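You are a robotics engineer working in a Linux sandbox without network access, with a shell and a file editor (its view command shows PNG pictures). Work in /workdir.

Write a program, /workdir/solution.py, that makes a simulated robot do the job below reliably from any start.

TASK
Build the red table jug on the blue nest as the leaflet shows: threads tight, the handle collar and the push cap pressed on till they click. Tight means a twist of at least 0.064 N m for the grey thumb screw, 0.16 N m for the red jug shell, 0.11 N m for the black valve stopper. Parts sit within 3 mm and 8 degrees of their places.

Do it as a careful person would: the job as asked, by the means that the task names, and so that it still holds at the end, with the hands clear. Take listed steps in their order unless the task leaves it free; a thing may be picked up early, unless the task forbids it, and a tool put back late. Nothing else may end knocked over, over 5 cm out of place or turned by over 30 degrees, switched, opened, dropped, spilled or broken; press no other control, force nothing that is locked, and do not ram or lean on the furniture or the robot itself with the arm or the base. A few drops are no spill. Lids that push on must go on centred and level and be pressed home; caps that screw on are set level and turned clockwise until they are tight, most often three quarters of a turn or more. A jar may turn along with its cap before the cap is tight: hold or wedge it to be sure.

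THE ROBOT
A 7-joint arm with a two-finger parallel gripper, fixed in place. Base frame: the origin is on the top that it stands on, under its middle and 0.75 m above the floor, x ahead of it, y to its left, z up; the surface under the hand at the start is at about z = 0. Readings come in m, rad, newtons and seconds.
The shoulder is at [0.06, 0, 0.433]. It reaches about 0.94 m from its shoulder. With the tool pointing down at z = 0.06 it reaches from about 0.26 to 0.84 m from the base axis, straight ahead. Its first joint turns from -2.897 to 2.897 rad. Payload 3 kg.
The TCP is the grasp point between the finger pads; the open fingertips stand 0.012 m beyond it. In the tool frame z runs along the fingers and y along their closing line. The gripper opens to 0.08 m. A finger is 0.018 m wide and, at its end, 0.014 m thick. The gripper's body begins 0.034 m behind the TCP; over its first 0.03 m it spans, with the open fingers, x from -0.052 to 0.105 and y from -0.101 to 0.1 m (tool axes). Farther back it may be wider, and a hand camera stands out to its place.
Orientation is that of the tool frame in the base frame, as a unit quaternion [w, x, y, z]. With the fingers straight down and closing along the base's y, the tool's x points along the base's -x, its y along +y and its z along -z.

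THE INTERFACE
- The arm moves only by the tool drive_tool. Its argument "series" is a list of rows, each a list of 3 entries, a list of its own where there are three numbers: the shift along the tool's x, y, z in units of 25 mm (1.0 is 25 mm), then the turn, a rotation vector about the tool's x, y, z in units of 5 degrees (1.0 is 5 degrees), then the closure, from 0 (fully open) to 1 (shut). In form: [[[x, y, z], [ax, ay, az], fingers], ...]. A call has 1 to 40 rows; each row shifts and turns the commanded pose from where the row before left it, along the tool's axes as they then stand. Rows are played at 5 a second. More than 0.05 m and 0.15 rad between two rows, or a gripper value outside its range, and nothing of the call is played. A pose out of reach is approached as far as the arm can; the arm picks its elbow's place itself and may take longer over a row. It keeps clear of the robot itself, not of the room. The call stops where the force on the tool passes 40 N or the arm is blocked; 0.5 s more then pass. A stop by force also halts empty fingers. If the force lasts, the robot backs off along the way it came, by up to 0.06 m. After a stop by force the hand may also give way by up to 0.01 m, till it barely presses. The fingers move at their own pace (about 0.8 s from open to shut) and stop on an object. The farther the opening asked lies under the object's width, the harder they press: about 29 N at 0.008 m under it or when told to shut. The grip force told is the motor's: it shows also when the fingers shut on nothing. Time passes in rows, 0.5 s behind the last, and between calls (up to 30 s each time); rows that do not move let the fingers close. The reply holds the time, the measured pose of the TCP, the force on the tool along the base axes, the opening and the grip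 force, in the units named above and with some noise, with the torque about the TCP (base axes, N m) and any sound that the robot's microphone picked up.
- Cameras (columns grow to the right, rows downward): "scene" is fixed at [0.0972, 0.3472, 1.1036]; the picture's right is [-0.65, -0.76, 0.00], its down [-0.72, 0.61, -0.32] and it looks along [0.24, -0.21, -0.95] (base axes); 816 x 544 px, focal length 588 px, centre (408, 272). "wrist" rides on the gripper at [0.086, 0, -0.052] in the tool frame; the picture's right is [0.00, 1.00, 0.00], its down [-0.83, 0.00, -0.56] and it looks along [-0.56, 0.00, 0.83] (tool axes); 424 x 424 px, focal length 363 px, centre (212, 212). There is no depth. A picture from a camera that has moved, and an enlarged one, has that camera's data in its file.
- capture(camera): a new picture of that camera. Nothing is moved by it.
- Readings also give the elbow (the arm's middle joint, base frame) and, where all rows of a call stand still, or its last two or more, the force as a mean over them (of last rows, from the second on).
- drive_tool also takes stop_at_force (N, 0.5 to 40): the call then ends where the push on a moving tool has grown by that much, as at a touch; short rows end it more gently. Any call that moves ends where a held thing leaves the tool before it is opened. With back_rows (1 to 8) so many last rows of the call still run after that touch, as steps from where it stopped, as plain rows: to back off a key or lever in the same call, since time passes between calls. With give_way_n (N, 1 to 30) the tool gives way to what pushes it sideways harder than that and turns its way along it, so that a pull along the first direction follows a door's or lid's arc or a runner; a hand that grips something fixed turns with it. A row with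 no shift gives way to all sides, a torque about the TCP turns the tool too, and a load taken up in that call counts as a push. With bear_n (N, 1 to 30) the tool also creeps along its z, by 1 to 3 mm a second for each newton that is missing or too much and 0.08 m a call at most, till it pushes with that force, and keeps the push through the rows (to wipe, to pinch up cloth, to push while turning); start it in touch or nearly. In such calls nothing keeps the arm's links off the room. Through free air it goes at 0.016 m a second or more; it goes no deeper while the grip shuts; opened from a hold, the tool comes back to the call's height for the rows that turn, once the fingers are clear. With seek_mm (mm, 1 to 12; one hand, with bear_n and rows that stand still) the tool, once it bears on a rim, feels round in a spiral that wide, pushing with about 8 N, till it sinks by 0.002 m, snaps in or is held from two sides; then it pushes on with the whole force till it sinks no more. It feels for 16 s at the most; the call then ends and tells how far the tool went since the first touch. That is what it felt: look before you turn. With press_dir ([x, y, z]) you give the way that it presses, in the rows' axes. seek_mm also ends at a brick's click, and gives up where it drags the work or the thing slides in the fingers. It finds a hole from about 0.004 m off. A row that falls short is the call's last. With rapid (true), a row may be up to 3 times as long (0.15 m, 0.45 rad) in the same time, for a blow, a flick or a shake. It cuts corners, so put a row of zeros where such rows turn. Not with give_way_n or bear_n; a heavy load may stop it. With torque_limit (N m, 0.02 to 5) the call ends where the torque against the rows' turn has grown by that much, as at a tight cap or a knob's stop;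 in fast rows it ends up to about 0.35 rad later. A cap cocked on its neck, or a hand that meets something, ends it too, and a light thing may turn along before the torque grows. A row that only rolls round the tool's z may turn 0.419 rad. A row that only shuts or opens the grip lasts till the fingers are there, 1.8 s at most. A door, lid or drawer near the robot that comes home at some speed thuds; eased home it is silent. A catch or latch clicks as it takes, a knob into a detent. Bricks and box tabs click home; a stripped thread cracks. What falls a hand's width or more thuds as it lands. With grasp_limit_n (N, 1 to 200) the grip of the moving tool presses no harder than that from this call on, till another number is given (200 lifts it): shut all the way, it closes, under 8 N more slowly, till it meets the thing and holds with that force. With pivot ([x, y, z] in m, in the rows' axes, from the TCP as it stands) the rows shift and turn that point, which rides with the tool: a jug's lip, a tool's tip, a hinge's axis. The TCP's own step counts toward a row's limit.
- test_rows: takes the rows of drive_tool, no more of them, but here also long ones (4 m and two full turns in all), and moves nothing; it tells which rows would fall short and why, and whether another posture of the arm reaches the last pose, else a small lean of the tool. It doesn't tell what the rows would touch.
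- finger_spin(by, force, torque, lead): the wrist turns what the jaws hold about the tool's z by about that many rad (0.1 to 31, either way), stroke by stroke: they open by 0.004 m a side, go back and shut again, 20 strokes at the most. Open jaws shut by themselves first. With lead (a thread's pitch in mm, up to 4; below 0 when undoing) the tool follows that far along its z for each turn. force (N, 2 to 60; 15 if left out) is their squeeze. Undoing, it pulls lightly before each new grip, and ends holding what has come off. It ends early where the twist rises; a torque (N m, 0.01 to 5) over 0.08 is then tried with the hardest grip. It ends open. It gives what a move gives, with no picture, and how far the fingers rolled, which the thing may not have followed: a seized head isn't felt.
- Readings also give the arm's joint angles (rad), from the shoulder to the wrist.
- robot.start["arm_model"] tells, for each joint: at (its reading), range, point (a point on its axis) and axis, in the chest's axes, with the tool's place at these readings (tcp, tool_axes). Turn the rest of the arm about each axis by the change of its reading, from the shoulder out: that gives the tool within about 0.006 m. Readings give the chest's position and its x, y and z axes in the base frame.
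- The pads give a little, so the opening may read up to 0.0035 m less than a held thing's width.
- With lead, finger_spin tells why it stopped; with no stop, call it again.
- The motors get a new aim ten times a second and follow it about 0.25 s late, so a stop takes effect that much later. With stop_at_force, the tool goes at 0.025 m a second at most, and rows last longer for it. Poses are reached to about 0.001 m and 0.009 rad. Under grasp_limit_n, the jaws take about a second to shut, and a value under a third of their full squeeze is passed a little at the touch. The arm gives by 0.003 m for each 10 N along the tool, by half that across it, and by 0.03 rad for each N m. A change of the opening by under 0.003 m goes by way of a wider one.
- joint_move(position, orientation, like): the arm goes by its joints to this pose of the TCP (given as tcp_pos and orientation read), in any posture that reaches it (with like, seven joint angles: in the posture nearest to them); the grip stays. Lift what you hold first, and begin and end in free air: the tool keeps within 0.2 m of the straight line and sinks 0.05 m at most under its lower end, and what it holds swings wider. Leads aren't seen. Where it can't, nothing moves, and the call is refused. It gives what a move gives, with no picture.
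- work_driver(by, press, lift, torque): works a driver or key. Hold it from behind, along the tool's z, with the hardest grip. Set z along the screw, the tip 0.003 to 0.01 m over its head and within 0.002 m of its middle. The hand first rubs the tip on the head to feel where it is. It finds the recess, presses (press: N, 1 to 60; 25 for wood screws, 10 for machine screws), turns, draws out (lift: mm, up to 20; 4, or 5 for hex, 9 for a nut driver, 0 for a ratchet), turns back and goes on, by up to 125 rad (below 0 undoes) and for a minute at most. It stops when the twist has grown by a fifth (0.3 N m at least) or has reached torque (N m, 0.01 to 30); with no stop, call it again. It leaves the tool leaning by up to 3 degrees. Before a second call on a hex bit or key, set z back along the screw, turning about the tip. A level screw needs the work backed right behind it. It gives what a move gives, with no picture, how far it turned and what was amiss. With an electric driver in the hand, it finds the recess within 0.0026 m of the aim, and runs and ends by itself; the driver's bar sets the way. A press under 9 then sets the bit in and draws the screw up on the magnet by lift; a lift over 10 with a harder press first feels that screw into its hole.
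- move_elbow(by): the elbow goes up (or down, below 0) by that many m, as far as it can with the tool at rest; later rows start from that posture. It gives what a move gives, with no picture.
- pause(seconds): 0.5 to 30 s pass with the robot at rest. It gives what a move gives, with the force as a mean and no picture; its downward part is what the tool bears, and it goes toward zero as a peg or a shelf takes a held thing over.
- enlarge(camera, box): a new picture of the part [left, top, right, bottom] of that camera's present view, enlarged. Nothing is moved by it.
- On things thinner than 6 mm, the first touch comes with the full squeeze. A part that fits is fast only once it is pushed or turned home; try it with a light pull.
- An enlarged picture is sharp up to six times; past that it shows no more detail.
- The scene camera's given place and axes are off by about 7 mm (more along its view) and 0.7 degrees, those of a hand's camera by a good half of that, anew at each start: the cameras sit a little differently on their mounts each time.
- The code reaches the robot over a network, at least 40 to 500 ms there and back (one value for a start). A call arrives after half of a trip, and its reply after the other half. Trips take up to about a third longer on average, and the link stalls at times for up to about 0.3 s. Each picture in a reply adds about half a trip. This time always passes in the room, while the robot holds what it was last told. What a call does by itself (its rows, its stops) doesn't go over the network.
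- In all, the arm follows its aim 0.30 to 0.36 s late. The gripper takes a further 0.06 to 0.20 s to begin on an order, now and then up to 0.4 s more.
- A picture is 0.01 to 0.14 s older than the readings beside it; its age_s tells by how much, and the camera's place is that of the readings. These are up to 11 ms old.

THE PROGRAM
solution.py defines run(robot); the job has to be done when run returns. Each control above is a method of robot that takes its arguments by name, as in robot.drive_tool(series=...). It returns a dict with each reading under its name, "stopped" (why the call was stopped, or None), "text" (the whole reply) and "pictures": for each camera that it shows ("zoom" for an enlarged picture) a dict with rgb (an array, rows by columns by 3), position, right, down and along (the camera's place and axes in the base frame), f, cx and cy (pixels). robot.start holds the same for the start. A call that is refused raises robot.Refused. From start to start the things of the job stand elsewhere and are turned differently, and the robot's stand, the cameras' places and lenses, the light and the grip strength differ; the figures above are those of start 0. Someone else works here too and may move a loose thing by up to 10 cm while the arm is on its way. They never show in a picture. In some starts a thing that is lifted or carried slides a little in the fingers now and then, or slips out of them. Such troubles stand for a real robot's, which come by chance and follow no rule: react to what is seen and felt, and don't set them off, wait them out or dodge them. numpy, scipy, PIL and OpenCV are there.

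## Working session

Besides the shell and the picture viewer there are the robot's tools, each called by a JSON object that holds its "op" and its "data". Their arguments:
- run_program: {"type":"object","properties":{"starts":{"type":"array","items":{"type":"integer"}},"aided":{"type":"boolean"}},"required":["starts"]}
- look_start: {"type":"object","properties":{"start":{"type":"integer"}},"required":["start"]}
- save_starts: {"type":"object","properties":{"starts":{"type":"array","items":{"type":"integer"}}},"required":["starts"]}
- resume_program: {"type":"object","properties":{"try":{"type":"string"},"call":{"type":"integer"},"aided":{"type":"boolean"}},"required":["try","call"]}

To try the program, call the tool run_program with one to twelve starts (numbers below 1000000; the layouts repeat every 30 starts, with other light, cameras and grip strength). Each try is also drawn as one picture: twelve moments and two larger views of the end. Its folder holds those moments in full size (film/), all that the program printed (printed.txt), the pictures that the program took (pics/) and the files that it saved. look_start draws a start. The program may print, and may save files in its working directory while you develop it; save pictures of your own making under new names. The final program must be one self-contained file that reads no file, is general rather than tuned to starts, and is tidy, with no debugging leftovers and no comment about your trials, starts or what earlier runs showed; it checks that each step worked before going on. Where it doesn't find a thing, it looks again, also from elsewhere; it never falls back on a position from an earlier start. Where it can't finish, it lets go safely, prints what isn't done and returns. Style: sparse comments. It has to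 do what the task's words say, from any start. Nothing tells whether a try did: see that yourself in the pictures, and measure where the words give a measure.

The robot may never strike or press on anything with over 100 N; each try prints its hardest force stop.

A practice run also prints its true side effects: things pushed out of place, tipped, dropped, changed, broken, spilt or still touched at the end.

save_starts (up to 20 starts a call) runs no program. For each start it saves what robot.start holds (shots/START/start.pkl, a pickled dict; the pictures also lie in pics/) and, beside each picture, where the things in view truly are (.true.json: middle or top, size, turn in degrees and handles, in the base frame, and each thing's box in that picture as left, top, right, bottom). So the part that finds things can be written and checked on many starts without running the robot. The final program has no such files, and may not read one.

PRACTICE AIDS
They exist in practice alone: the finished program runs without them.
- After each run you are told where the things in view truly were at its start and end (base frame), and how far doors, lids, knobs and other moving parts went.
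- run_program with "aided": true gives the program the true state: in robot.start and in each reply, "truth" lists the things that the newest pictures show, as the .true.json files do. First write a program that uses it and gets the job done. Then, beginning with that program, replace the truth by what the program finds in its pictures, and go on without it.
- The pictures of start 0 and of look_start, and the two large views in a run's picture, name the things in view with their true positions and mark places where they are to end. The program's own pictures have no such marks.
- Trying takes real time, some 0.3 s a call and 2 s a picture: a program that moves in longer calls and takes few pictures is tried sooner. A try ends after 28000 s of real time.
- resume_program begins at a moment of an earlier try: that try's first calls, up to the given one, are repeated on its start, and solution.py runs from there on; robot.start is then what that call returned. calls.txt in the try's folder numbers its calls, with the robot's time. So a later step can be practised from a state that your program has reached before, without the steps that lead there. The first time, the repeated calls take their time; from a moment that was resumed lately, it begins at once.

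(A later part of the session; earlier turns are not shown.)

```bash
cd /workdir; cat dev/fake.py; cat dev/build.sh; cat dev/lg.sh; cat dev/spy.py; cat solution.py
```

```text
"""Kinematic harness: the real planning code on a fake arm with perfect sight."""
import sys,pickle,glob,time,os; sys.path.insert(0,'/workdir/dev')
import numpy as np, jug
from jug import *
np.set_printoptions(precision=2,suppress=True,linewidth=200)
from spy import fmt
LAY=pickle.load(open('/workdir/dev/layouts.pkl','rb')); BY={p.name.split()[-1]:p for p in STEPS}
class Robot:
    class Refused(Exception): pass
    def __init__(s,n):
        s.start=pickle.load(open(f'/workdir/shots/{n}/start.pkl','rb')); s.K=Kinematics(s.start); s.q=np.array(s.start['joint angles']); s.pose=s.K.forward(s.q)[0]; s.w=.08; s.notes=[]; s.b=None; s.calls=0
    def reply(s):
        s.calls+=1; x,y,z,w=Rotation.from_matrix(s.pose.R).as_quat()
        return {'tcp_pos':s.pose.p,'orientation':[w,x,y,z],'joint angles':s.q,'grip_width':s.w,'wrist_force':[0,0,0],'torque':[0,0,0],'stopped':None}
    def drive_tool(s,series,**k):
        for sh,ro,c in series:
            s.pose=s.pose@Pose(np.array(sh)*.025,turn(np.radians(np.array(ro)*5))); s.w=.08*(1-c) if c<1 else s.grip
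            if any(sh) or any(ro):
                o=s.K.postures(s.pose); o=o[((o>s.K.low)&(o<s.K.high)).all(1)]
                if not len(o) or np.abs(o-s.q).max(1).min()>.6: s.notes.append(f'unreachable {fmt(s.pose.p/MM)}'); continue
                s.q=o[np.argmin(((o-s.q)**2).sum(1)+.03*np.minimum(s.K.strain(o),3))]
        return s.reply()
    def joint_move(s,position,orientation,like):
        w,x,y,z=orientation; s.pose=Pose(position,Rotation.from_quat([x,y,z,w]).as_matrix()); s.q=np.array(like); return s.reply()
    def pause(s,seconds): return s.reply()
def dump(n):
    f=[f for f in sorted(glob.glob('/workdir/runs/*/dump_room*')) if int(f.split('start')[1].split('/')[0])%30==n%30]
    return pickle.load(open(f[-1],'rb')) if f else None
def load(b,D):
    T={t.name:t for t in [*STEPS,POST]}; S=dict(stand=STAND,pole=POLE,column=COLUMN,nest=NEST,leaflet=LEAFLET); b.room.things={}
    for k,(sh,p) in D['things'].items():
        if k.startswith('T:'): b.room.things[T[k[2:]]]=T[k[2:]].shape,p
        else: b.room.things[k]=sh or S[k],p
    b.survey.nest,b.survey.low,b.survey.high=D['nest'],D['low'],D['high']
def make(n):
    r=Robot(n); b=Builder(r); r.b=b; D=dump(n)
    if D and "T:handle collar" in D["things"]: load(b,D); return b
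    D=dump(0); load(b,D); L=LAY[n]; V=[View(r.start['pictures'][c]) for c in('scene','wrist')]
    yaw=np.radians(round(L['leaflet']['yaw']/45)*45); nest=Pose(spot_nest(V)[0],yawed(yaw)); move=nest@D['nest'].inverse(); T=b.room.things
    for k in('nest','walls','clutter',POST): T[k]=T[k][0],move@T[k][1]
    T.pop('tall',None); b.survey.nest=nest; T['camera']=T['camera'][0],V[0].camera
    T['leaflet']=LEAFLET,Pose(np.array(L['leaflet']['centre'])*[1,1,0],yawed(np.radians(L['leaflet']['yaw'])))@Pose([0,-.096,0])
    for k,p in BY.items():
        if k!='collar': T[p]=p.shape,Pose(np.array(L[k]['centre'])*[1,1,0],yawed(np.radians(L[k]['yaw'])))
    T[COLLAR]=COLLAR.shape,T[POST][1].raised(.0814)
    return b
def patch():
    Eyes.shoot=lambda s,*a:True; jug.refit=lambda v,sh,pose,*a,**k:(pose,.6); jug.as_seen=lambda *a:None; jug.socket_heading=lambda v,p:p
    pick=Hands.pick
    def pick2(s,part,hold): s.arm.robot.grip=hold.width; pick(s,part,hold)
    Hands.pick=pick2
    def lower(s,height,step=0,force=0):
        p=s.part; c=s.carried; on=np.linalg.norm((c.p-s.room.pose('nest').p)[:2])<.01
        rest=p.seat+PROUD.get(p,0)*(p not in CLICKS) if on else c.p[2]-(c@p.shape.surface[0])[:,2].min()
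        s.arm.glide(s.arm.pose.raised(max(height,rest)-c.p[2])); return True
    Hands.lower=lower
    def bear(s,force,rows=None,**k):
        if rows: s.arm.drive(rows); return {'stopped':'x'}
        if s.part in CLICKS: s.arm.sounds.append('snap')
    Hands.bear=bear; Hands.tighten=lambda *a:(True,False)
    screw=Hands.screw
    def screw2(s,part,stroke): s.arm.robot.grip=part.width; screw(s,part,stroke)
    Hands.screw=screw2
    class S:
        def __init__(s,*a): pass
        def match(s,p,*a): return Find(-1,p)
        def climb(s,f,*a): return f
    jug.Search=S; jug.confirm=lambda v,part,f,*a:Find(2,f.pose)
    ins=Builder.inspect
    def inspect(s,part):
        p=s.room.pose(part); ins(s,part); s.room.put(part,p)
    Builder.inspect=inspect
    def relocate(s,part,near): raise Lost('relocate '+part.name)
    Survey.relocate=relocate
def go(n,verbose=False):
    b=make(n); ev=[]; t0=time.process_time()
    def say(*a):
        if verbose and a[0] not in('held','grip','sight','touch','inspect','DUMP','stroke','foot'): print(*map(fmt,a),flush=True)
        if a[0]=='move' and (a[2]!='insert' or max(a[4],a[5])>.3): ev.append(f"{a[1].split()[-1]}:{a[2][:4]}{a[4]:.1f}/{a[5]:.1f}")
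        if a[0]=='arc' and (a[1]<3 or a[2]>.1): ev.append(f'arc{a[1]:.1f}/{a[2]:.1f}')
        if a[0].startswith('TROUBLE'): ev.append('!'+str(a[-1]))
        if len(ev)>14 or time.process_time()-t0>300: raise Lost('too much')
    jug.LOG[0]=say; end='ok'
    try:
        for part in STEPS: b.install(part); b.built.append(part)
        b.mover.rise(.36)
    except Trouble as e: end=f'FAIL {part.name}: {e}'
    print(n,'D' if dump(n) else '',f'r{np.linalg.norm(b.survey.nest.p):.2f} {time.process_time()-t0:.0f}s',end,' '.join(ev)[:330],b.arm.robot.notes[:2] or'',flush=True); return b
if __name__=='__main__':
    patch()
    for n in sys.argv[1:]: go(int(n),len(sys.argv)==2)
#!/bin/bash
cd /workdir; python3 - <<'P'
import glob
open('dev/jug.py','w').write('\n\n'.join(open(f).read().rstrip('\n')+'\n' for f in sorted(glob.glob('src/*.py'))))
P
#!/bin/bash
# lg.sh RUN from to [true]
grep -v -e ' aim out of' -e ' aim no free' -e ' stop stopped in row .*\(as was asked\|amount asked\)' runs/$1/log.txt | { [ -n "$4" ] && cat || grep -v ' true '; } | awk -v a=${2:-0} -v b=${3:-99999} '$1>=a && $1<=b' | sed -e 's/  */ /g' -e 's/\[ /[/g' -e 's/; the commanded pose.*one//' | cut -c1-${W:-150}
import sys,pickle,time,traceback,os,resource
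sys.path.insert(0,'/workdir/dev')
import numpy as np
np.set_printoptions(precision=2,suppress=True,linewidth=200)
def fmt(x):
    if isinstance(x,(float,np.floating)): return f'{x:.2f}'
    if isinstance(x,(list,tuple)): return '['+' '.join(fmt(y) for y in x)+']'
    return str(x)
class Spy:
    """Logs calls, stops and (when aided) the truth about the part in hand; the program itself never sees any of it."""
    def __init__(s,robot,jug):
        s.r=robot; s.log=[]; s.t0=time.time(); s.last=robot.start; s.n=0; s.f=open('log.txt','w',buffering=1); s.b=None; s.jug=jug; s.events=[]; s.limit=2300; s.nd=0; s.most=9
        jug.LOG[0]=s.say
    def dump(s,tag,*extra):
        if tag=='route':
            if s.b.moving is None or 'aim' in [f.name for f in traceback.extract_stack()]: return
            s.nd+=1
            if s.nd>6: return
        b=s.b; T={(k if isinstance(k,str) else 'T:'+k.name):(v[0] if k in('walls','clutter','tall','camera') else None,v[1]) for k,v in b.room.things.items()}
        pickle.dump(dict(things=T,floor=b.room.floor,pose=b.arm.pose,joints=b.arm.joints,width=b.arm.width,load=b.mover.load,nest=b.survey.nest,low=b.survey.low,high=b.survey.high,extra=extra,tint=b.eyes.tint),open(f'dump_{tag}_{s.n}.pkl','wb'))
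    def say(s,*a):
        if a[0]=='DUMP': return s.dump(*a[1:])
        line=' '.join(fmt(x) for x in a); s.f.write(f"{s.last['time']:.0f} #{s.n} {line}\n")
        if a[0] in('TROUBLE','TROUBLE again','SLID','REFUSED') or (a[0]=='HEARD' and a[1]!='snap'): s.events.append(f"{s.last['time']:.0f}:{line.replace('TROUBLE ','')[:48]}")
    def __getattr__(s,n):
        v=getattr(s.r,n)
        if n in('capture','enlarge'):
            def f(**k):
                r=v(**k); s.n+=1; T=r.pop('truth',None); p=s.b and s.b.moving
                s.log.append(dict(n=s.n,cam=k['camera'],kind=n,truth=T,time=s.last['time'],width=s.last['grip_width'],tcp=s.last['tcp_pos'],quat=s.last['orientation'],part=p and p.name,cor=s.b and (s.b.eyes.correction.p,s.b.eyes.correction.R)))
                for t in T or ():
                    if p and t['name'].endswith(p.name): s.say('   true',np.array(t['centre'])*1000,t['yaw'],t['tilt'],np.array(t['foot_top_z'])*1000,'tcp',np.array(s.last['tcp_pos'])*1000)
                return r
            return f
        if n in('drive_tool','joint_move','pause'):
            def f(**k):
                try: s.last=v(**k)
                except s.r.Refused as e: s.n+=1; s.say('REFUSED',n,e,s.last['joint angles'],k if n=='joint_move' else ''); raise
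                s.n+=1; r=s.last; r.pop('truth',None)
                if r['time']>s.limit or sum('SLID' not in e and 'HEARD' not in e for e in s.events)>s.most: raise RuntimeError('dev limit')
                if r['stopped']: s.say('   stop',r['stopped'][:110],r['wrist_force'])
                if r.get('heard'): s.say('HEARD',r['heard'])
                for key in r:
                    if 'short' in key or 'fell' in key: s.say('   ',key,r[key])
                if 'short' in r['text']: s.say('   short',[l for l in r['text'].split('\n') if 'short' in l][0][:200])
                return r
            return f
        return v
def go(robot,jug,body=None):
    s=Spy(robot,jug); init=jug.Builder.__init__
    def hook(self,r): init(self,r); s.b=self
    jug.Builder.__init__=hook
    try: (body or jug.run)(s)
    except Exception: s.say(traceback.format_exc()); print(traceback.format_exc()[-500:])
    finally:
        pickle.dump(s.log,open('log.pkl','wb'))
        print(f"sim {s.last['time']:.0f} real {time.time()-s.t0:.0f} cpu {time.process_time():.0f} mem {resource.getrusage(0).ru_maxrss//1000}",s.events[:6])
import sys; sys.path.insert(0,'/workdir/dev')
import spy, jug
def run(robot): spy.go(robot,jug)
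```

```bash
cd /workdir; cat src/a_core.py src/d_parts.py
```

```text
"""Builds the table jug on its nest, following the leaflet."""
import collections
import contextlib
import heapq
import itertools
import re
from dataclasses import dataclass, replace
from functools import cache, cached_property

import cv2
import numpy as np
from scipy import ndimage, optimize, spatial
from scipy.spatial.transform import Rotation

MM = 0.001
UP = np.array([0.0, 0.0, 1.0])
TAU = 2 * np.pi


LOG = [print]  #D
def log(*a): LOG[0](*a)  #D
class Trouble(Exception):
    """A step didn't work."""


class NoWay(Trouble):
    """There is no room for a move."""


class Gone(Trouble):
    """A part isn't where it was."""


class Lost(Trouble):
    """A part is nowhere to be seen."""


# ---------------------------------------------------------------- geometry

def turn(vector):
    return cv2.Rodrigues(np.asarray(vector, float))[0]


def turn_of(matrix):
    return Rotation.from_matrix(matrix).as_rotvec()


def yawed(angle):
    return turn(UP * angle)


def unit(v):
    return v / np.maximum(np.linalg.norm(v, axis=-1, keepdims=True), 1e-12)


def wrap(angle, period=TAU):
    return (angle + period / 2) % period - period / 2


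def heading(v):
    return np.arctan2(v[1], v[0])


def spoke(angle):
    return np.stack([np.cos(angle), np.sin(angle), np.zeros_like(angle)], -1)


def pointing(yaw, lean=0.0):
    """Tool axes: fingers down, the camera looking toward yaw, leant about the closing line."""
    return yawed(yaw) @ np.diag([-1.0, 1.0, -1.0]) @ turn([0, lean, 0])


class Pose:
    def __init__(self, p=(0, 0, 0), R=None):
        self.p = np.array(p, float)
        self.R = np.eye(3) if R is None else np.array(R, float)

    def __matmul__(self, other):
        if isinstance(other, Pose):
            return Pose(self.p + self.R @ other.p, self.R @ other.R)
        return np.asarray(other, float) @ self.R.T + self.p

    def inverse(self):
        return Pose(-self.R.T @ self.p, self.R.T)

    def shifted(self, by):
        return Pose(self.p + by, self.R)

    def raised(self, by):
        return self.shifted(UP * by)

    def backed(self, by):
        return self.shifted(-self.R[:, 2] * by)

    def toward(self, other, share):
        return Pose(self.p + share * (other.p - self.p), self.R @ turn(share * turn_of(self.R.T @ other.R)))

    def gap(self, other):
        return np.linalg.norm(self.p - other.p), np.linalg.norm(turn_of(self.R.T @ other.R))

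    @property
    def tilt(self):
        return np.arccos(np.clip(self.R[2, 2], -1, 1))


def turned(pose, count):
    """The pose at so many headings."""
    return [Pose(pose.p, yawed(k * TAU / count) @ pose.R) for k in range(count)]


# ---------------------------------------------------------------- the arm

CAMERA_LEAN = np.arctan2(0.5617, 0.8273)
MOUNT = Pose([0.0863, 0, -0.0525], turn([0, -CAMERA_LEAN, 0]) @ turn([0, 0, np.pi / 2]))


def rolls(angles, axis):
    return Rotation.from_rotvec(np.outer(angles, np.eye(3)[axis])).as_matrix()


class Kinematics:
    def __init__(self, start):
        model, chest = start["arm_model"], np.array(start["chest position"])
        self.low, self.high = np.array(model["range"]).T
        self.points, self.axes = np.array(model["point"]) + chest, unit(np.array(model["axis"]))
        self.tool = Pose(np.array(model["tcp"]) + chest, np.array(model["tool_axes"]).T)
        self.tool, self.points, self.axes = self.forward(-np.array(model["at"]))
        self.shoulder = self.points[0]
        self.twists = (0.002 * np.sinh(np.linspace(-7.3, 7.3, 141)) + [[0], [np.pi]]).ravel()

    def forward(self, q):
        """The tool's pose, and a point and the axis of each joint."""
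        R, p = np.eye(3), np.zeros(3)
        points, axes = np.empty((7, 3)), np.empty((7, 3))
        for i, (point, axis) in enumerate(zip(self.points, self.axes)):
            points[i], axes[i] = R @ point + p, R @ axis
            R = R @ turn(axis * q[i])
            p = points[i] - R @ point
        return Pose(p, R) @ self.tool, points, axes

    def roomy(self, goal, slack=0.1):
        """Whether the elbow keeps this far from its stop, whichever way the wrist is swung."""
        upper, fore = self.points[3] - self.shoulder, self.points[5] - self.points[3]
        shoulder, wrist = goal.inverse() @ self.shoulder, self.points[5] - self.tool.p
        nearest = np.hypot(np.hypot(*shoulder[:2]) - wrist[0], shoulder[2] - wrist[2])
        return nearest > np.linalg.norm(upper + turn([0, self.high[3] - slack, 0]) @ fore)

    def postures(self, goal):
        """Joint angles that reach the goal, for angles of the last joint round those that keep the arm in one plane."""
        upper, fore = self.points[3] - self.shoulder, self.points[5] - self.points[3]
        twists = (self.twists - heading(goal.inverse() @ self.shoulder) - self.low[6]) % TAU + self.low[6]
        hand = goal.R @ rolls(-twists, 2)
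        reach = goal.p + hand @ (self.points[5] - self.tool.p) - self.shoulder
        cosine = ((reach ** 2).sum(1) - upper @ upper - fore @ fore) / (2 * np.linalg.norm(upper) * np.linalg.norm(fore))
        bend = np.arccos(np.clip(cosine, -1, 1)) + np.arctan2(*upper[::2]) - np.arctan2(*fore[::2])
        elbow = rolls(bend, 1)
        span, line, hinge = unit(upper + elbow @ fore), unit(reach), hand[:, :, 1]
        across, lean = np.cross([0, 1, 0], span), (line * hinge).sum(1)
        first = hinge - lean[:, None] * line
        swivel = -(elbow[:, :, 2] * span).sum(1) * lean / ((elbow[:, :, 2] * across).sum(1) * np.linalg.norm(first, axis=1) + 1e-9)
        found = []
        for side in (-1, 1):
            out = unit(swivel[:, None] * first + side * np.sqrt(np.maximum(1 - swivel ** 2, 0))[:, None] * np.cross(line, first))
            arm = np.stack([out, np.cross(line, out), line], -1) @ np.stack([across, np.cross(span, across), span], 1)
            wrist = (arm @ elbow).transpose(0, 2, 1) @ hand
            for sign in (-1, 1):
                found.append(np.stack([np.arctan2(sign * arm[:, 1, 2], sign * arm[:, 0, 2]), sign * np.arccos(np.clip(arm[:, 2, 2], -1, 1)),
                                       np.arctan2(sign * arm[:, 2, 1], -sign * arm[:, 2, 0]), bend,
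                                       np.arctan2(-wrist[:, 0, 1], wrist[:, 1, 1]),
                                       np.arctan2(-wrist[:, 2, 0], wrist[:, 2, 2]), twists], 1))
        q = np.array(found)[:, (cosine < 0.985) & (np.abs(swivel) < 1)].reshape(-1, 7)
        # With the upper arm upright, the first joint can do the third one's turning.
        even = np.abs(q[:, 1] * np.sin(q[:, 2])) < 0.006
        q[even, :3] = np.c_[q[:, 0] + q[:, 2], q[:, 1] * np.cos(q[:, 2]), np.zeros(len(q))][even]
        return q

    def strain(self, q):
        """How awkward a posture is."""
        slack = np.minimum(q - self.low, self.high - q)
        return (q[..., 2] ** 2 + 0.1 * q[..., 4] ** 2 + (np.maximum(0.3 - slack, 0) ** 2).sum(-1) * 6
                + np.where((slack.min(-1) < 0.07) | (np.abs(q[..., 4]) > 2), np.inf, 0))

    def solve(self, goal, near=0.0, pull=0.0):
        """The easiest joint angles for the goal, drawn toward those given, or None."""
        options = self.postures(goal) if self.roomy(goal) else np.zeros((0, 7))
        strains = self.strain(options)
        if (strains < 1.3).any():
            return options[np.argmin(np.where(strains < 1.3, strains + pull * ((options - near) ** 2).sum(1), np.inf))]
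        return None


class Arm:
    def __init__(self, robot):
        self.robot = robot
        self.kinematics = Kinematics(robot.start)
        self.bias = np.zeros(3)
        self.closure = 0.0
        self.sounds = []
        self.note(robot.start)

    def note(self, reply):
        w, x, y, z = reply["orientation"]
        self.reply = reply
        self.pose = Pose(np.array(reply["tcp_pos"]) - self.bias, Rotation.from_quat([x, y, z, w]).as_matrix())
        self.joints = np.array(reply["joint angles"])
        self.width = reply["grip_width"]
        self.force = np.array(reply.get("mean force", reply["wrist_force"]))
        self.sounds += re.findall(r"\w+", str(reply.get("heard") or ""))
        return reply

    @property
    def latched(self):
        """Whether something has been heard to click on, and not to come off since."""
        return [sound for sound in ["pop", *self.sounds] if sound in ("snap", "click", "pop")][-1] != "pop"

    def drive(self, rows, **options):
        for first in range(0, len(rows), 40):
            reply = self.note(self.robot.drive_tool(series=rows[first:first + 40], **options))
            if reply["stopped"]:
                break
        return reply

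    def row(self, shift=(0, 0, 0), spin=(0, 0, 0)):
        return [(np.array(shift) / 0.025).tolist(), (np.degrees(spin) / 5).tolist(), self.closure]

    def rows(self, start, goal, step):
        length, angle = start.gap(goal)
        count = max(1, int(np.ceil(max(length / step, angle / min(0.14, 6 * step)))))
        spin = turn_of(start.R.T @ goal.R) / count
        return [self.row(start.toward(goal, i / count).R.T @ (goal.p - start.p) / count, spin) for i in range(count)]

    def glide(self, *goals, step=0.03, **options):
        legs = zip((self.pose,) + goals, goals)
        return self.drive([row for start, goal in legs for row in self.rows(start, goal, step)], **options)

    def settle(self, goal, within=0.4 * MM):
        for _ in range(4):
            length, angle = self.pose.gap(goal)
            if length < within and angle < 0.006:
                break
            self.glide(goal)

    def jump(self, goal, joints):
        x, y, z, w = Rotation.from_matrix(goal.R).as_quat().tolist()
        return self.note(self.robot.joint_move(position=(goal.p + self.bias).tolist(), orientation=[w, x, y, z],
                                               like=joints.tolist()))

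    def open_to(self, width):
        self.closure = float(np.clip(1 - width / 0.08, 0, 1))
        return self.drive([self.row()])

    def grip(self, force=200):
        self.closure = 1.0
        return self.drive([self.row()] * 2, grasp_limit_n=force)

    def rest(self, seconds=0.5):
        return self.note(self.robot.pause(seconds=seconds))
# ---------------------------------------------------------------- the jug and the bench (mm)

class Thing:
    """mark: the height of a section that shows its colour from all sides."""

    def __init__(self, name, colour, mark, *solids):
        self.name, self.colour, self.mark, self.shape = name, colour, mark * MM, Shape(*solids)


class Part(Thing):
    """seat: the height of its foot in the jug. entry: how far it slides in.
    band: the height and width at which it is pinched, and how far that spot lies beyond the TCP."""

    def __init__(self, name, colour, seat, entry, band, *solids):
        super().__init__(name, colour, band[0], *solids)
        self.seat, self.entry = seat * MM, entry * MM
        self.spot, self.width, self.depth = np.array(band) * MM
        self.pinches = [(Pose(UP * self.spot), self.width, self.depth, 0.0)]
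        self.top = solids[0].top


FOOT = Part("jug foot", "black", 12, 6, (18, 31, 6),
            Lathe((0, 0), (42.5, 0), (44.3, 2.1), (45.5, 10.5), (45.9, 16.6), (43.2, 17.5), (43.2, 24.9), (42, 26.6), (39.9, 26.6),
                  (39.9, 6.7), (38, 4.7), (15.8, 4.7), (15.8, 22.2), (10.7, 22.2), (10.7, 11.3), (0, 11.3), plain=(5, 11, 14)),
            Block((-17.1, -17.1, 0), (17.1, 17.1, 10.3)))
SCREW = Part("thumb screw", "grey", 25.3, 11, (17, 31, 8),
             Lathe((0, 0), (9.1, 0), (9.1, 9.4), (16.1, 9.4), (15.8, 19.2), (15.1, 20.5), (5, 20.5), (5, 23.8), (4, 25.3), (0, 25.3),
                   plain=(4,)))
CUSHION = Part("cushion", "brown", 45.5, 5, (12, 57, 5),
               Lathe((5.4, 0.8), (27.3, 0), (28.6, 1.6), (28.6, 19.1), (26.1, 19.1), (26.1, 7), (5.4, 7), plain=(5,)))
LINER = Part("glass liner", "steel", 51.8, 14, (104, 37, 3),
             Lathe((0, 0), (25, 0), (27.3, 10.5), (34.8, 33.3), (35.1, 50), (34.6, 70), (28.5, 83.2), (18.6, 92), (18.5, 112.2),
                   (14.5, 112.2), (14.5, 80), (0, 80), plain=(10,)))
GASKET = Part("neck gasket", "white", 156.2, 8.5, (6, 44, 8.5),
              Lathe((18.7, 1), (22.1, 0), (22.1, 10), (21, 11.2), (14.4, 11.2), (14.4, 8.2), (18.7, 8.2)))
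SHELL = Part("jug shell", "red", 28, 138, (134, 51, 3),
             Lathe((44.5, 0), (46.4, 0.6), (48.7, 24), (48.6, 50.5), (45.5, 80.7), (40, 103.8), (31.1, 121.6), (25.6, 121.6),
                   (25.6, 142.6), (14.5, 142.6), (14.5, 138), (23, 138), (23, 119), (38, 100), (44.5, 50), plain=(10,)))
RING = Part("trim ring", "yellow", 149.3, 21, (4.5, 59, 9), Lathe((26.3, 0), (29.5, 0), (29.5, 9.2), (26.3, 9.2)))
STRAINER = Part("tea strainer", "steel", 135.2, 36, (41, 36.4, 8),
                Lathe((0, 0), (12.8, 0), (13.1, 35.8), (18, 35.8), (18.1, 45.5), (16.9, 45.5), (16.9, 37.5), (12.5, 37.5),
                      (12.2, 2.2), (0, 2.2)))
HANDLE = Rod((-28, 0, 22.7, 5.7), (-45, 0, 29.5, 5.7), (-67, 0, 19, 5.7), (-76, 0, -6.4, 5.7), (-76, 0, -42, 5.7),
             (-71, 0, -68.5, 5.7))
COLLAR = Part("handle collar", "black", 158, 22, (23, 59, 3),
              Lathe((27, 0), (29.5, 0), (29.5, 34.8), (18.8, 34.8), (18.8, 14.6), (27, 14.6), plain=(5,)), HANDLE,
              Rod((29, 5.5, 31, 5.5), (49.4, 2, 34.8, 1.7)), Rod((29, -5.5, 31, 5.5), (49.4, -2, 34.8, 1.7)))
STOPPER = Part("valve stopper", "black", 182.4, 10, (18, 48.4, 7),
               Lathe((4.6, 0), (16.8, 0.4), (16.8, 11.3), (24.4, 11.3), (24.1, 22.5), (10, 22.8), (9.7, 28.6), (7.7, 28.6),
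                     (7.4, 22.4), (4.6, 22.4)))
PIN = Part("valve pin", "yellow", 187.3, 24, (26.5, 14, 8),
           Lathe((0, 0), (3, 0), (3.9, 1.3), (3.9, 18.5), (7, 18.5), (7, 29.6), (6.1, 30.6), (0, 30.6)))
CAP = Part("push cap", "red", 205.7, 12, (11, 28.8, 6),
           Lathe((0, 0), (13.2, 0), (14.5, 0.8), (14.5, 15.1), (13.1, 17.2), (0, 17.8), plain=(3,)))

# Each part in the leaflet's order, with the part that it is centred on.
STEPS = {FOOT: None, SCREW: FOOT, CUSHION: SCREW, LINER: CUSHION, GASKET: LINER, SHELL: FOOT, RING: SHELL,
         STRAINER: SHELL, COLLAR: SHELL, STOPPER: COLLAR, PIN: STOPPER, CAP: PIN}
# How far above its seat a part rests before it is screwed down or clicked on.
PROUD = {SCREW: 3.8 * MM, SHELL: 4.7 * MM, STOPPER: 2.8 * MM, COLLAR: 2 * MM, CAP: 5 * MM}
# The twist asked for, the twist aimed at (N m), the pitch and the thread's length in radians.
THREADS = {SCREW: (0.064, 0.13, 1.5 * MM, 12.4), SHELL: (0.16, 0.25, 3 * MM, 9.2), STOPPER: (0.11, 0.16, 2.5 * MM, 5.8)}
CLICKS = (COLLAR, CAP)

RING.pinches += [(Pose(UP * height * MM), RING.width, RING.depth, 0.2) for height in (5.6, 6.6)]
COLLAR.pinches += [(Pose(UP * height * MM), COLLAR.width, 0, 0.1) for height in (5, 12)]
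COLLAR.pinches += [(Pose((a + b) / 2, turn([0, np.arctan2(*(a - b)[::2]), 0])), 11.4 * MM, 3 * MM, 0.9)
                   for a, b in zip(HANDLE.knots[1:], HANDLE.knots[2:])]

BOLTS = np.array([(x, y, 16.1) for x in (-53, 53) for y in (-53, 53)]) * MM
NEST = Shape(Block((-65, -65, 0), (65, 65, 11.8), 2), Block((-11, -11, 0), (11, 11, 17.8)),
             Marks(*[circle(4.85 * MM, z, 18, (x, y)) for x, y, z in BOLTS]))
POST = Thing("post", "white", 8, Lathe((0, 0), (25, 0), (25, 96), (0, 96)), Block((-42, -42, 0), (42, 42, 8)))
LEAFLET = Shape(Wedge(*[(x, y, z) for x in (-214, 214) for y, z in ((-4, 0), (148, 270), (196, 270), (196, 0))]))
STAND = Shape(Block((-190, -130, 0), (145, 220, 100)))
POLE = Shape(Rod((-150, 170, 0, 35), (-150, 170, 1500, 35)))
COLUMN = Shape(Rod((50, 0, 100, 100), (60, 0, 430, 90)))
```

```bash
cd /workdir; cat src/e_plan.py src/i_grasp.py
```

```text
# ---------------------------------------------------------------- room and paths

def crust(low, high, spacing=15):
    """Points on the faces of a box."""
    axes = [np.linspace(a, b, int(np.ceil((b - a) / spacing)) + 1) for a, b in zip(low, high)]
    points = np.stack(np.meshgrid(*axes), -1).reshape(-1, 3)
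    return points[((points == low) | (points == high)).any(1)] * MM


PALM = np.vstack([crust((-22, -103, -50), (22, 103, -37), 11), crust((-22, -103, -115), (22, 103, -60), 22),
                  crust((-53, -17, -88), (-29, 17, -48)),
                  crust((76, -14, -88), (111, 14, -52)), crust((28, -10, -108), (90, 10, -88)),
                  crust((-45, -45, -160), (45, 45, -115), 30), crust((-20, -92, -160), (20, -45, -120), 25)])
FINGER = np.vstack([crust((-9, 0, -9), (9, 14.5, 12), 7), crust((-10, 2, -22), (10, 20, -14), 10),
                    crust((-10, 2, -37), (10, 26, -30), 12)])
FAR = 40 * MM
LIFTS = ((0, 0), (-0.025, 0), (0, 0.25), (0.04, 0), (-0.05, 0), (0, 0.5), (0.04, 0.3), (-0.1, 0), (0.08, 0.1), (0.05, 0.6),
         (-0.16, 0), (0.12, 0.4))


def fingers(width):
    one = FINGER + [0, width / 2, 0]
    return np.vstack([one, one * [1, -1, 1]])


def hand(width):
    return np.vstack([fingers(width), PALM])


def spread(poses, points):
    """The points as each of the poses places them."""
    return np.array([pose @ points for pose in poses])


class Room:
    """Where things are, as far as known."""

    def __init__(self):
        self.things = {"stand": (STAND, Pose()), "pole": (POLE, Pose()), "column": (COLUMN, Pose())}
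        self.floor = 0.0

    def pose(self, name):
        return self.things[name][1]

    def near(self, point, *skip):
        """The things that may hide something at this point."""
        return [(shape, pose) for thing, (shape, pose) in self.things.items()
                if isinstance(thing, Thing) and thing not in skip and np.linalg.norm(pose @ shape.middle - point) < shape.span + 0.1]

    def in_jug(self, part):
        return part in self.things and np.linalg.norm((self.pose(part).p - self.pose("nest").p)[:2]) < 12 * MM

    def put(self, thing, pose):
        if thing is RING and pose.tilt > TAU / 4:
            pose = pose @ Pose(UP * thing.top, turn([np.pi, 0, 0]))
        if pose.tilt < 0.06 and abs(pose.p[2]) < 2.5 * MM:
            pose = Pose(pose @ (UP * thing.mark) * [1, 1, 0], yawed(heading(pose.R[:, 0])))
        self.things[thing] = thing.shape, pose

    def distance(self, points, skip=(), far=FAR):
        flat = np.ascontiguousarray(points.reshape(-1, 3).T)
        nearest, low, high = np.full(flat.shape[1], far), flat.min(1), flat.max(1)
        for name, (shape, pose) in self.things.items():
            middle, half = pose @ shape.middle, np.abs(pose.R) @ (shape.high - shape.middle) + far
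            if name not in skip and (middle + half > low).all() and (middle - half < high).all():
                local = pose.R.T @ (flat - middle[:, None])
                close = (np.abs(local) < (shape.high - shape.middle + far)[:, None]).all(0)
                if close.any():
                    nearest[close] = np.minimum(nearest[close], shape.distance(local.T[close] + shape.middle))
        return nearest.reshape(points.shape[:-1])

    def clearance(self, points, skip=()):
        return np.minimum(self.distance(points, skip), points[..., 2] - self.floor).min(-1)


class Mover:
    """Moves the hand, with what it holds, through the room."""

    def __init__(self, arm, room):
        self.arm, self.room, self.kinematics = arm, room, arm.kinematics
        self.load = np.zeros((0, 3))

    def outline(self):
        return np.vstack([hand(self.arm.width), self.load])

    def forearm_clearance(self, joints):
        _, points, axes = self.kinematics.forward(joints)
        elbow, wrist, _, flange = points[3:]
        bulge = wrist + 0.08 * axes[5]
        points = np.vstack([np.linspace(elbow, wrist, 7), np.linspace(wrist - 0.24 * axes[4], bulge, 6),
                            np.linspace(bulge, wrist, 3), np.linspace(wrist, flange - 0.107 * axes[6], 3)])
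        return min(self.room.distance(points, ("column",), 0.12).min(), points[:, 2].min()) - 0.07

    def posture(self, goal):
        joints = self.kinematics.solve(goal, self.arm.joints, 0.02)
        return joints if joints is not None and self.forearm_clearance(joints) > 0 else None

    def onward(self, goal, joints):
        """Joint angles for the goal in the same kind of posture as those given, or None."""
        found = self.kinematics.solve(goal, joints, 3)
        return found if found is not None and np.abs(found - joints).max() < 1.3 else None

    def above(self, pose, joints, height, room=0.0):
        """The pose lifted to a height, shifted or leant as far as the arm and the room asked for need, and its joint angles; or None."""
        if height <= pose.p[2]:
            return pose, joints
        outward, outline = spoke(heading(pose.p - self.kinematics.shoulder)), self.outline()
        least = min(self.room.clearance(pose @ outline) - 1.5 * MM, 5 * MM)
        for shift, lean in LIFTS:
            lifted = Pose(pose.p + UP * (height - pose.p[2]) + shift * outward, turn(lean * np.cross(UP, outward)) @ pose.R)
            way = line(pose, lifted)
            if all(self.kinematics.roomy(step, 0.05) for step in way[1:]):
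                clearance = self.room.clearance(spread(way, outline))
                found = self.onward(lifted, joints) if clearance.min() > least and clearance[-1] > room else None
                if found is not None:
                    return lifted, found
        return None

    def sweep(self, start, goal):
        """Poses and joint angles on the way by the joints."""
        joints = np.linspace(start, goal, int((np.abs(goal - start) * [1, 1, 1, 1, 0.5, 0.5, 0.3]).max() / 0.03) + 2)
        return [self.kinematics.forward(q)[0] for q in joints], joints

    def route(self, goal, joints, margin):
        """The ends of the swing that leads to the goal: low with a load, else over the heads of the parts."""
        start, outline = self.arm.pose, self.outline()
        cruise = 0.19 if not len(self.load) and np.linalg.norm((goal.p - start.p)[:2]) > 0.1 else 0
        heights = np.r_[0, np.arange(min(start.p[2], goal.p[2]) + 0.025, 0.62, 0.03)]
        best = -0.6 * margin, None
        heights = sorted(heights, key=lambda height: max(height, min(start.p[2], goal.p[2])) < cruise)
        for room, height in itertools.product((0.0, margin), heights):
            first = self.above(start, self.arm.joints, height, room)
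            last = first and self.above(goal, joints, height, room)
            if last is None:
                continue
            poses, angles = self.sweep(first[1], last[1])
            slack = self.room.clearance(spread(poses, outline)).min() - margin
            if slack > best[0]:
                slack = min(slack, *(self.forearm_clearance(q) + 2 * MM for q in angles[::3]))
            if slack > best[0] + MM:
                best = slack, (first, last)
            if slack >= 0:
                break
        if best[1] is None:
            log('DUMP', 'route', goal, joints)  #D
            raise NoWay("no free way")
        return best[1]

    def swing(self, goal, joints):
        """Goes by the joints, in pieces that each stay near their chord."""
        poses, angles = self.sweep(self.arm.joints, joints)
        points, first = np.array([pose.p for pose in poses]), 0
        poses[-1] = goal
        while first < len(poses) - 1:
            last = len(poses) - 1
            while last > first + 1:
                piece = points[first:last + 1]
                stray = np.linalg.norm(piece - np.linspace(piece[0], piece[-1], len(piece)), axis=1).max()
                if stray < 0.14 and piece[:, 2].min() > min(piece[0, 2], piece[-1, 2]) - 0.03:
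                    break
                last = (first + 2 * last) // 3
            try:
                self.arm.jump(poses[last], angles[last])
            except self.arm.robot.Refused as refusal:
                raise NoWay(str(refusal)) from None
            self.check()
            first = last

    def check(self):
        if self.arm.reply["stopped"]:
            raise Trouble("stopped on the way: " + self.arm.reply["stopped"])

    def slide(self, goal, step=0.04):
        if max(self.arm.pose.gap(goal)) > MM:
            self.arm.glide(goal, step=step)
            self.check()

    def rise(self, height):
        lifted = self.above(self.arm.pose, self.arm.joints, height)
        self.slide(lifted[0] if lifted else self.arm.pose.raised(height - self.arm.pose.p[2]))

    def travel(self, goal, joints=None, margin=16 * MM):
        joints = self.posture(goal) if joints is None else joints
        if joints is None:
            raise NoWay("out of reach")
        first, last = self.route(goal, joints, margin)
        self.slide(first[0])
        self.swing(*last)
        self.slide(goal)
        if self.arm.pose.gap(goal)[0] > 8 * MM:
            raise NoWay("the arm fell short")


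def line(start, goal):
    length, angle = start.gap(goal)
    return [start.toward(goal, share) for share in np.linspace(0, 1, int((length + 0.1 * angle) / 0.012) + 2)]
# ---------------------------------------------------------------- choosing a hold

@dataclass
class Hold:
    """The tool's pose in a part's frame, the spot that is pinched, its width and the room left beside it."""
    tool: Pose
    spot: np.ndarray
    width: float
    gap: float = 6 * MM

    @property
    def opening(self):
        return min(self.width + 2 * self.gap, 0.08)

    @property
    def kind(self):
        """What the hold has in common with those turned about the part's axis."""
        return tuple(np.round([*self.tool.R[2], *(self.tool.inverse() @ self.spot), self.spot[2]], 4))


@dataclass
class Stroke:
    """A clockwise turn of the hand about the upright through a point, from a first pose."""
    axis: np.ndarray
    tool: Pose
    angle: float

    def step(self, angle):
        """The shift and the turn, in the tool's axes, that go on by an angle."""
        step = self.tool.inverse() @ Pose(self.axis, yawed(-angle)) @ self.tool.shifted(-self.axis)
        return step.p, turn_of(step.R)

    def done(self, pose):
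        return (heading(self.tool.R[:, 1]) - heading(pose.R[:, 1]) + 1) % TAU - 1


@cache
def pinch_table(part):
    """Every way to pinch the part: tool axes, TCP, spot, width and cost."""
    turns = np.array([pointing(yaw, lean) for yaw in np.arange(36) * TAU / 36 for lean in np.arange(-16, 16) * TAU / 32])
    rows = []
    for frame, width, depth, cost in part.pinches:
        for aside, beyond, extra in ((0, depth, 0), (5 * MM, 9 * MM, 0.25), (-5 * MM, 9 * MM, 0.25), (0, 8.9 * MM, 0.15)):
            axes = frame.R @ turns
            rows.append((axes, frame.p - axes @ [aside, 0, beyond], np.tile(frame.p, (len(turns), 1)),
                         np.full(len(turns), width), np.full(len(turns), cost + extra)))
    return joined(rows)


def slant_of(axes):
    return np.arccos(np.clip(-axes[..., 2, 2], -1, 1))


def crowding(clearance):
    """The cost of passing things this closely."""
    return np.interp(clearance, np.array([1.5, 3, 6, 14]) * MM, (1.5, 0.7, 0.3, 0)) if clearance > 1.5 * MM else np.inf


class Planner:
    BACK = 50 * MM

    def __init__(self, mover):
        self.mover, self.room = mover, mover.room
        self.shunned = []
        self.extremes = hand(0.06)[spatial.ConvexHull(hand(0.06)).vertices]

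    def picks(self, part, pose, end, steepest, wanted):
        """The wanted holds that the hand can take and that leave it no more slanted than that at the end, by rising cost."""
        axes, points, spots, widths, costs = pinch_table(part)
        slants, last = slant_of(pose.R @ axes), slant_of(end.R @ axes)
        lowest = (pose @ points)[:, 2] + ((pose.R @ axes)[:, 2] @ self.extremes.T).min(1)
        costs = costs + 0.6 * slants + 0.8 * last + 1.5 * np.abs((pose.R @ axes)[:, 2, 1])
        for failed in self.shunned:
            costs += np.interp(((pose.R @ axes) * failed).sum((1, 2)), (2.3, 2.9), (0, 1.2))
        costs[(slants > 1.35) | (last > steepest) | (lowest < self.room.floor + MM)] = np.inf
        waiting = []
        for i in np.argsort(costs)[:min(np.isfinite(costs).sum(), 2500)]:
            while waiting and waiting[0][0] <= costs[i] + 0.1:
                yield heapq.heappop(waiting)[::2]
            hold = Hold(Pose(points[i], axes[i]), spots[i], widths[i])
            if wanted(hold) and self.mover.kinematics.roomy(pose @ hold.tool):
                extra, hold = min((self.squeeze(part, pose, replace(hold, gap=gap)) for gap in (6 * MM, 3 * MM)), key=lambda pair: pair[0])
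                joints = self.reach(pose @ hold.tool) if extra < np.inf else None
                if joints is not None:
                    heapq.heappush(waiting, (costs[i] + extra + self.mover.kinematics.strain(joints), i, hold))
        while waiting:
            yield heapq.heappop(waiting)[::2]

    def squeeze(self, part, pose, hold):
        """The cost of the narrows that the open hand passes on its way to the hold."""
        way = spread([hold.tool.backed(share * self.BACK) for share in (0, 0.3, 0.6, 1)], hand(hold.opening))
        if part.shape.distance(way[:3]).min() < 1.6 * MM:
            return np.inf, hold
        return crowding(self.room.distance(pose @ way, (part,)).min()) + 0.35 * (hold.gap < 5 * MM), hold

    def reach(self, tool):
        """Joint angles for the pose from which the hand advances to this one."""
        joints = self.mover.posture(tool)
        return None if joints is None else self.mover.onward(tool.backed(self.BACK), joints)

    def landing(self, part, hold, targets, height):
        """The cost of the best target for a part held so that comes down from a height, the target, and the joint angles above it."""
        mover, opened, options = self.mover, hand(hold.width + 7 * MM), [(np.inf, -1, None, None)]
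        for i, target in enumerate(targets):
            tool = target @ hold.tool
            if all(mover.kinematics.roomy(tool.raised(rise)) for rise in np.linspace(0, max(height + 12 * MM, 35 * MM), 4)):
                way = spread([tool.raised(2.5 * MM), tool.raised(20 * MM), tool.backed(15 * MM), tool.backed(40 * MM)], opened)
                clearance = self.room.clearance(way, (part,))
                cost = crowding(clearance[0]) + crowding(clearance[1:].min())
                joints = mover.posture(tool) if cost < min(options)[0] else None
                over = None if joints is None else mover.onward(tool.raised(height + 12 * MM), joints)
                if over is not None:
                    cost += mover.kinematics.strain(np.array([joints, over])).max() + 0.02 * np.abs(over - mover.arm.joints).sum()
                    options.append((cost, i, target, over))
        cost, _, target, joints = min(options)
        return cost, target, joints

    def plan(self, part, pose, targets, steepest):
        """A hold that serves both to pick the part up and to set it down at one of the targets, or None."""
        height = part.entry + 4 * MM if targets[0].p[2] > 0.1 or part is SHELL else 16 * MM
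        tries, patience = collections.Counter(), 2 if part.shape.round and len(targets) > 4 else 36
        least, chosen = np.inf, None

        def wanted(hold):
            return tries[hold.kind] < patience

        for cost, hold in self.picks(part, pose, targets[0], steepest, wanted):
            if cost + 0.5 > least or tries.total() > (120 if chosen is None else 40):
                break
            if wanted(hold):
                tries[hold.kind] += 1
                cost += self.landing(part, hold, targets, height)[0]
                if cost < least:
                    least, chosen = cost, hold
        return chosen

    def stroke(self, part):
        """The widest free stroke for screwing the part down, or None. The hand leans only if it must."""
        spot = self.room.pose(part) @ (UP * part.spot) * [1, 1, 0] + UP * (part.seat + part.spot)
        jug, step = [thing for thing in STEPS if self.room.in_jug(thing)], 0.07
        outline, found = np.vstack([hand(part.width + 9 * MM), PALM + 7 * MM * UP]), Stroke(spot, None, 0.5)
        for lean in (0, 0.25, 0.4, 0.55):
            aside = 5 * MM * (lean > 0)
            depth = 12 * MM - (12 * MM - part.depth - (9 * MM - aside) * np.sin(lean)) / np.cos(lean)
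            poses = [Pose(spot, pointing(heading(spot) + angle, lean)) @ Pose([aside, 0, -depth]) for angle in np.arange(3.15, -1.6, -step)]
            free = self.room.distance(spread(poses, outline), jug).min(1) > 7 * MM
            for i in np.flatnonzero(free):
                joints = self.mover.posture(poses[i])
                free[i] = joints is not None and abs(joints[2]) < 0.5 and self.mover.kinematics.roomy(poses[i].raised(0.035))
            for run, in ndimage.find_objects(ndimage.label(free)[0]):
                angle = min((run.stop - run.start - 3) * step, 4.3)
                if angle > found.angle:
                    found = Stroke(spot, poses[run.start], angle)
            if found.angle > 1.3:
                break
        return found if found.tool else None

    def poke(self, part):
        """The tool's pose with the fingertips on the middle of the part's top."""
        top = self.room.pose(part) @ (UP * part.top)
        for lean, swing in itertools.product((0, 0.2, 0.35, 0.5), (0, 0.5, -0.5, 1, -1, 1.5, 2, 2.5)):
            tool = Pose(top, pointing(heading(top) + swing, lean)) @ Pose([7 * MM * (lean > 0), 0, -12 * MM])
            if (self.room.distance(tool @ hand(part.width), (part,)).min() > 5 * MM
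                    and self.mover.posture(tool) is not None and self.mover.posture(tool.raised(0.03)) is not None):
                return tool
        raise NoWay(f"no room to press the {part.name}")
```

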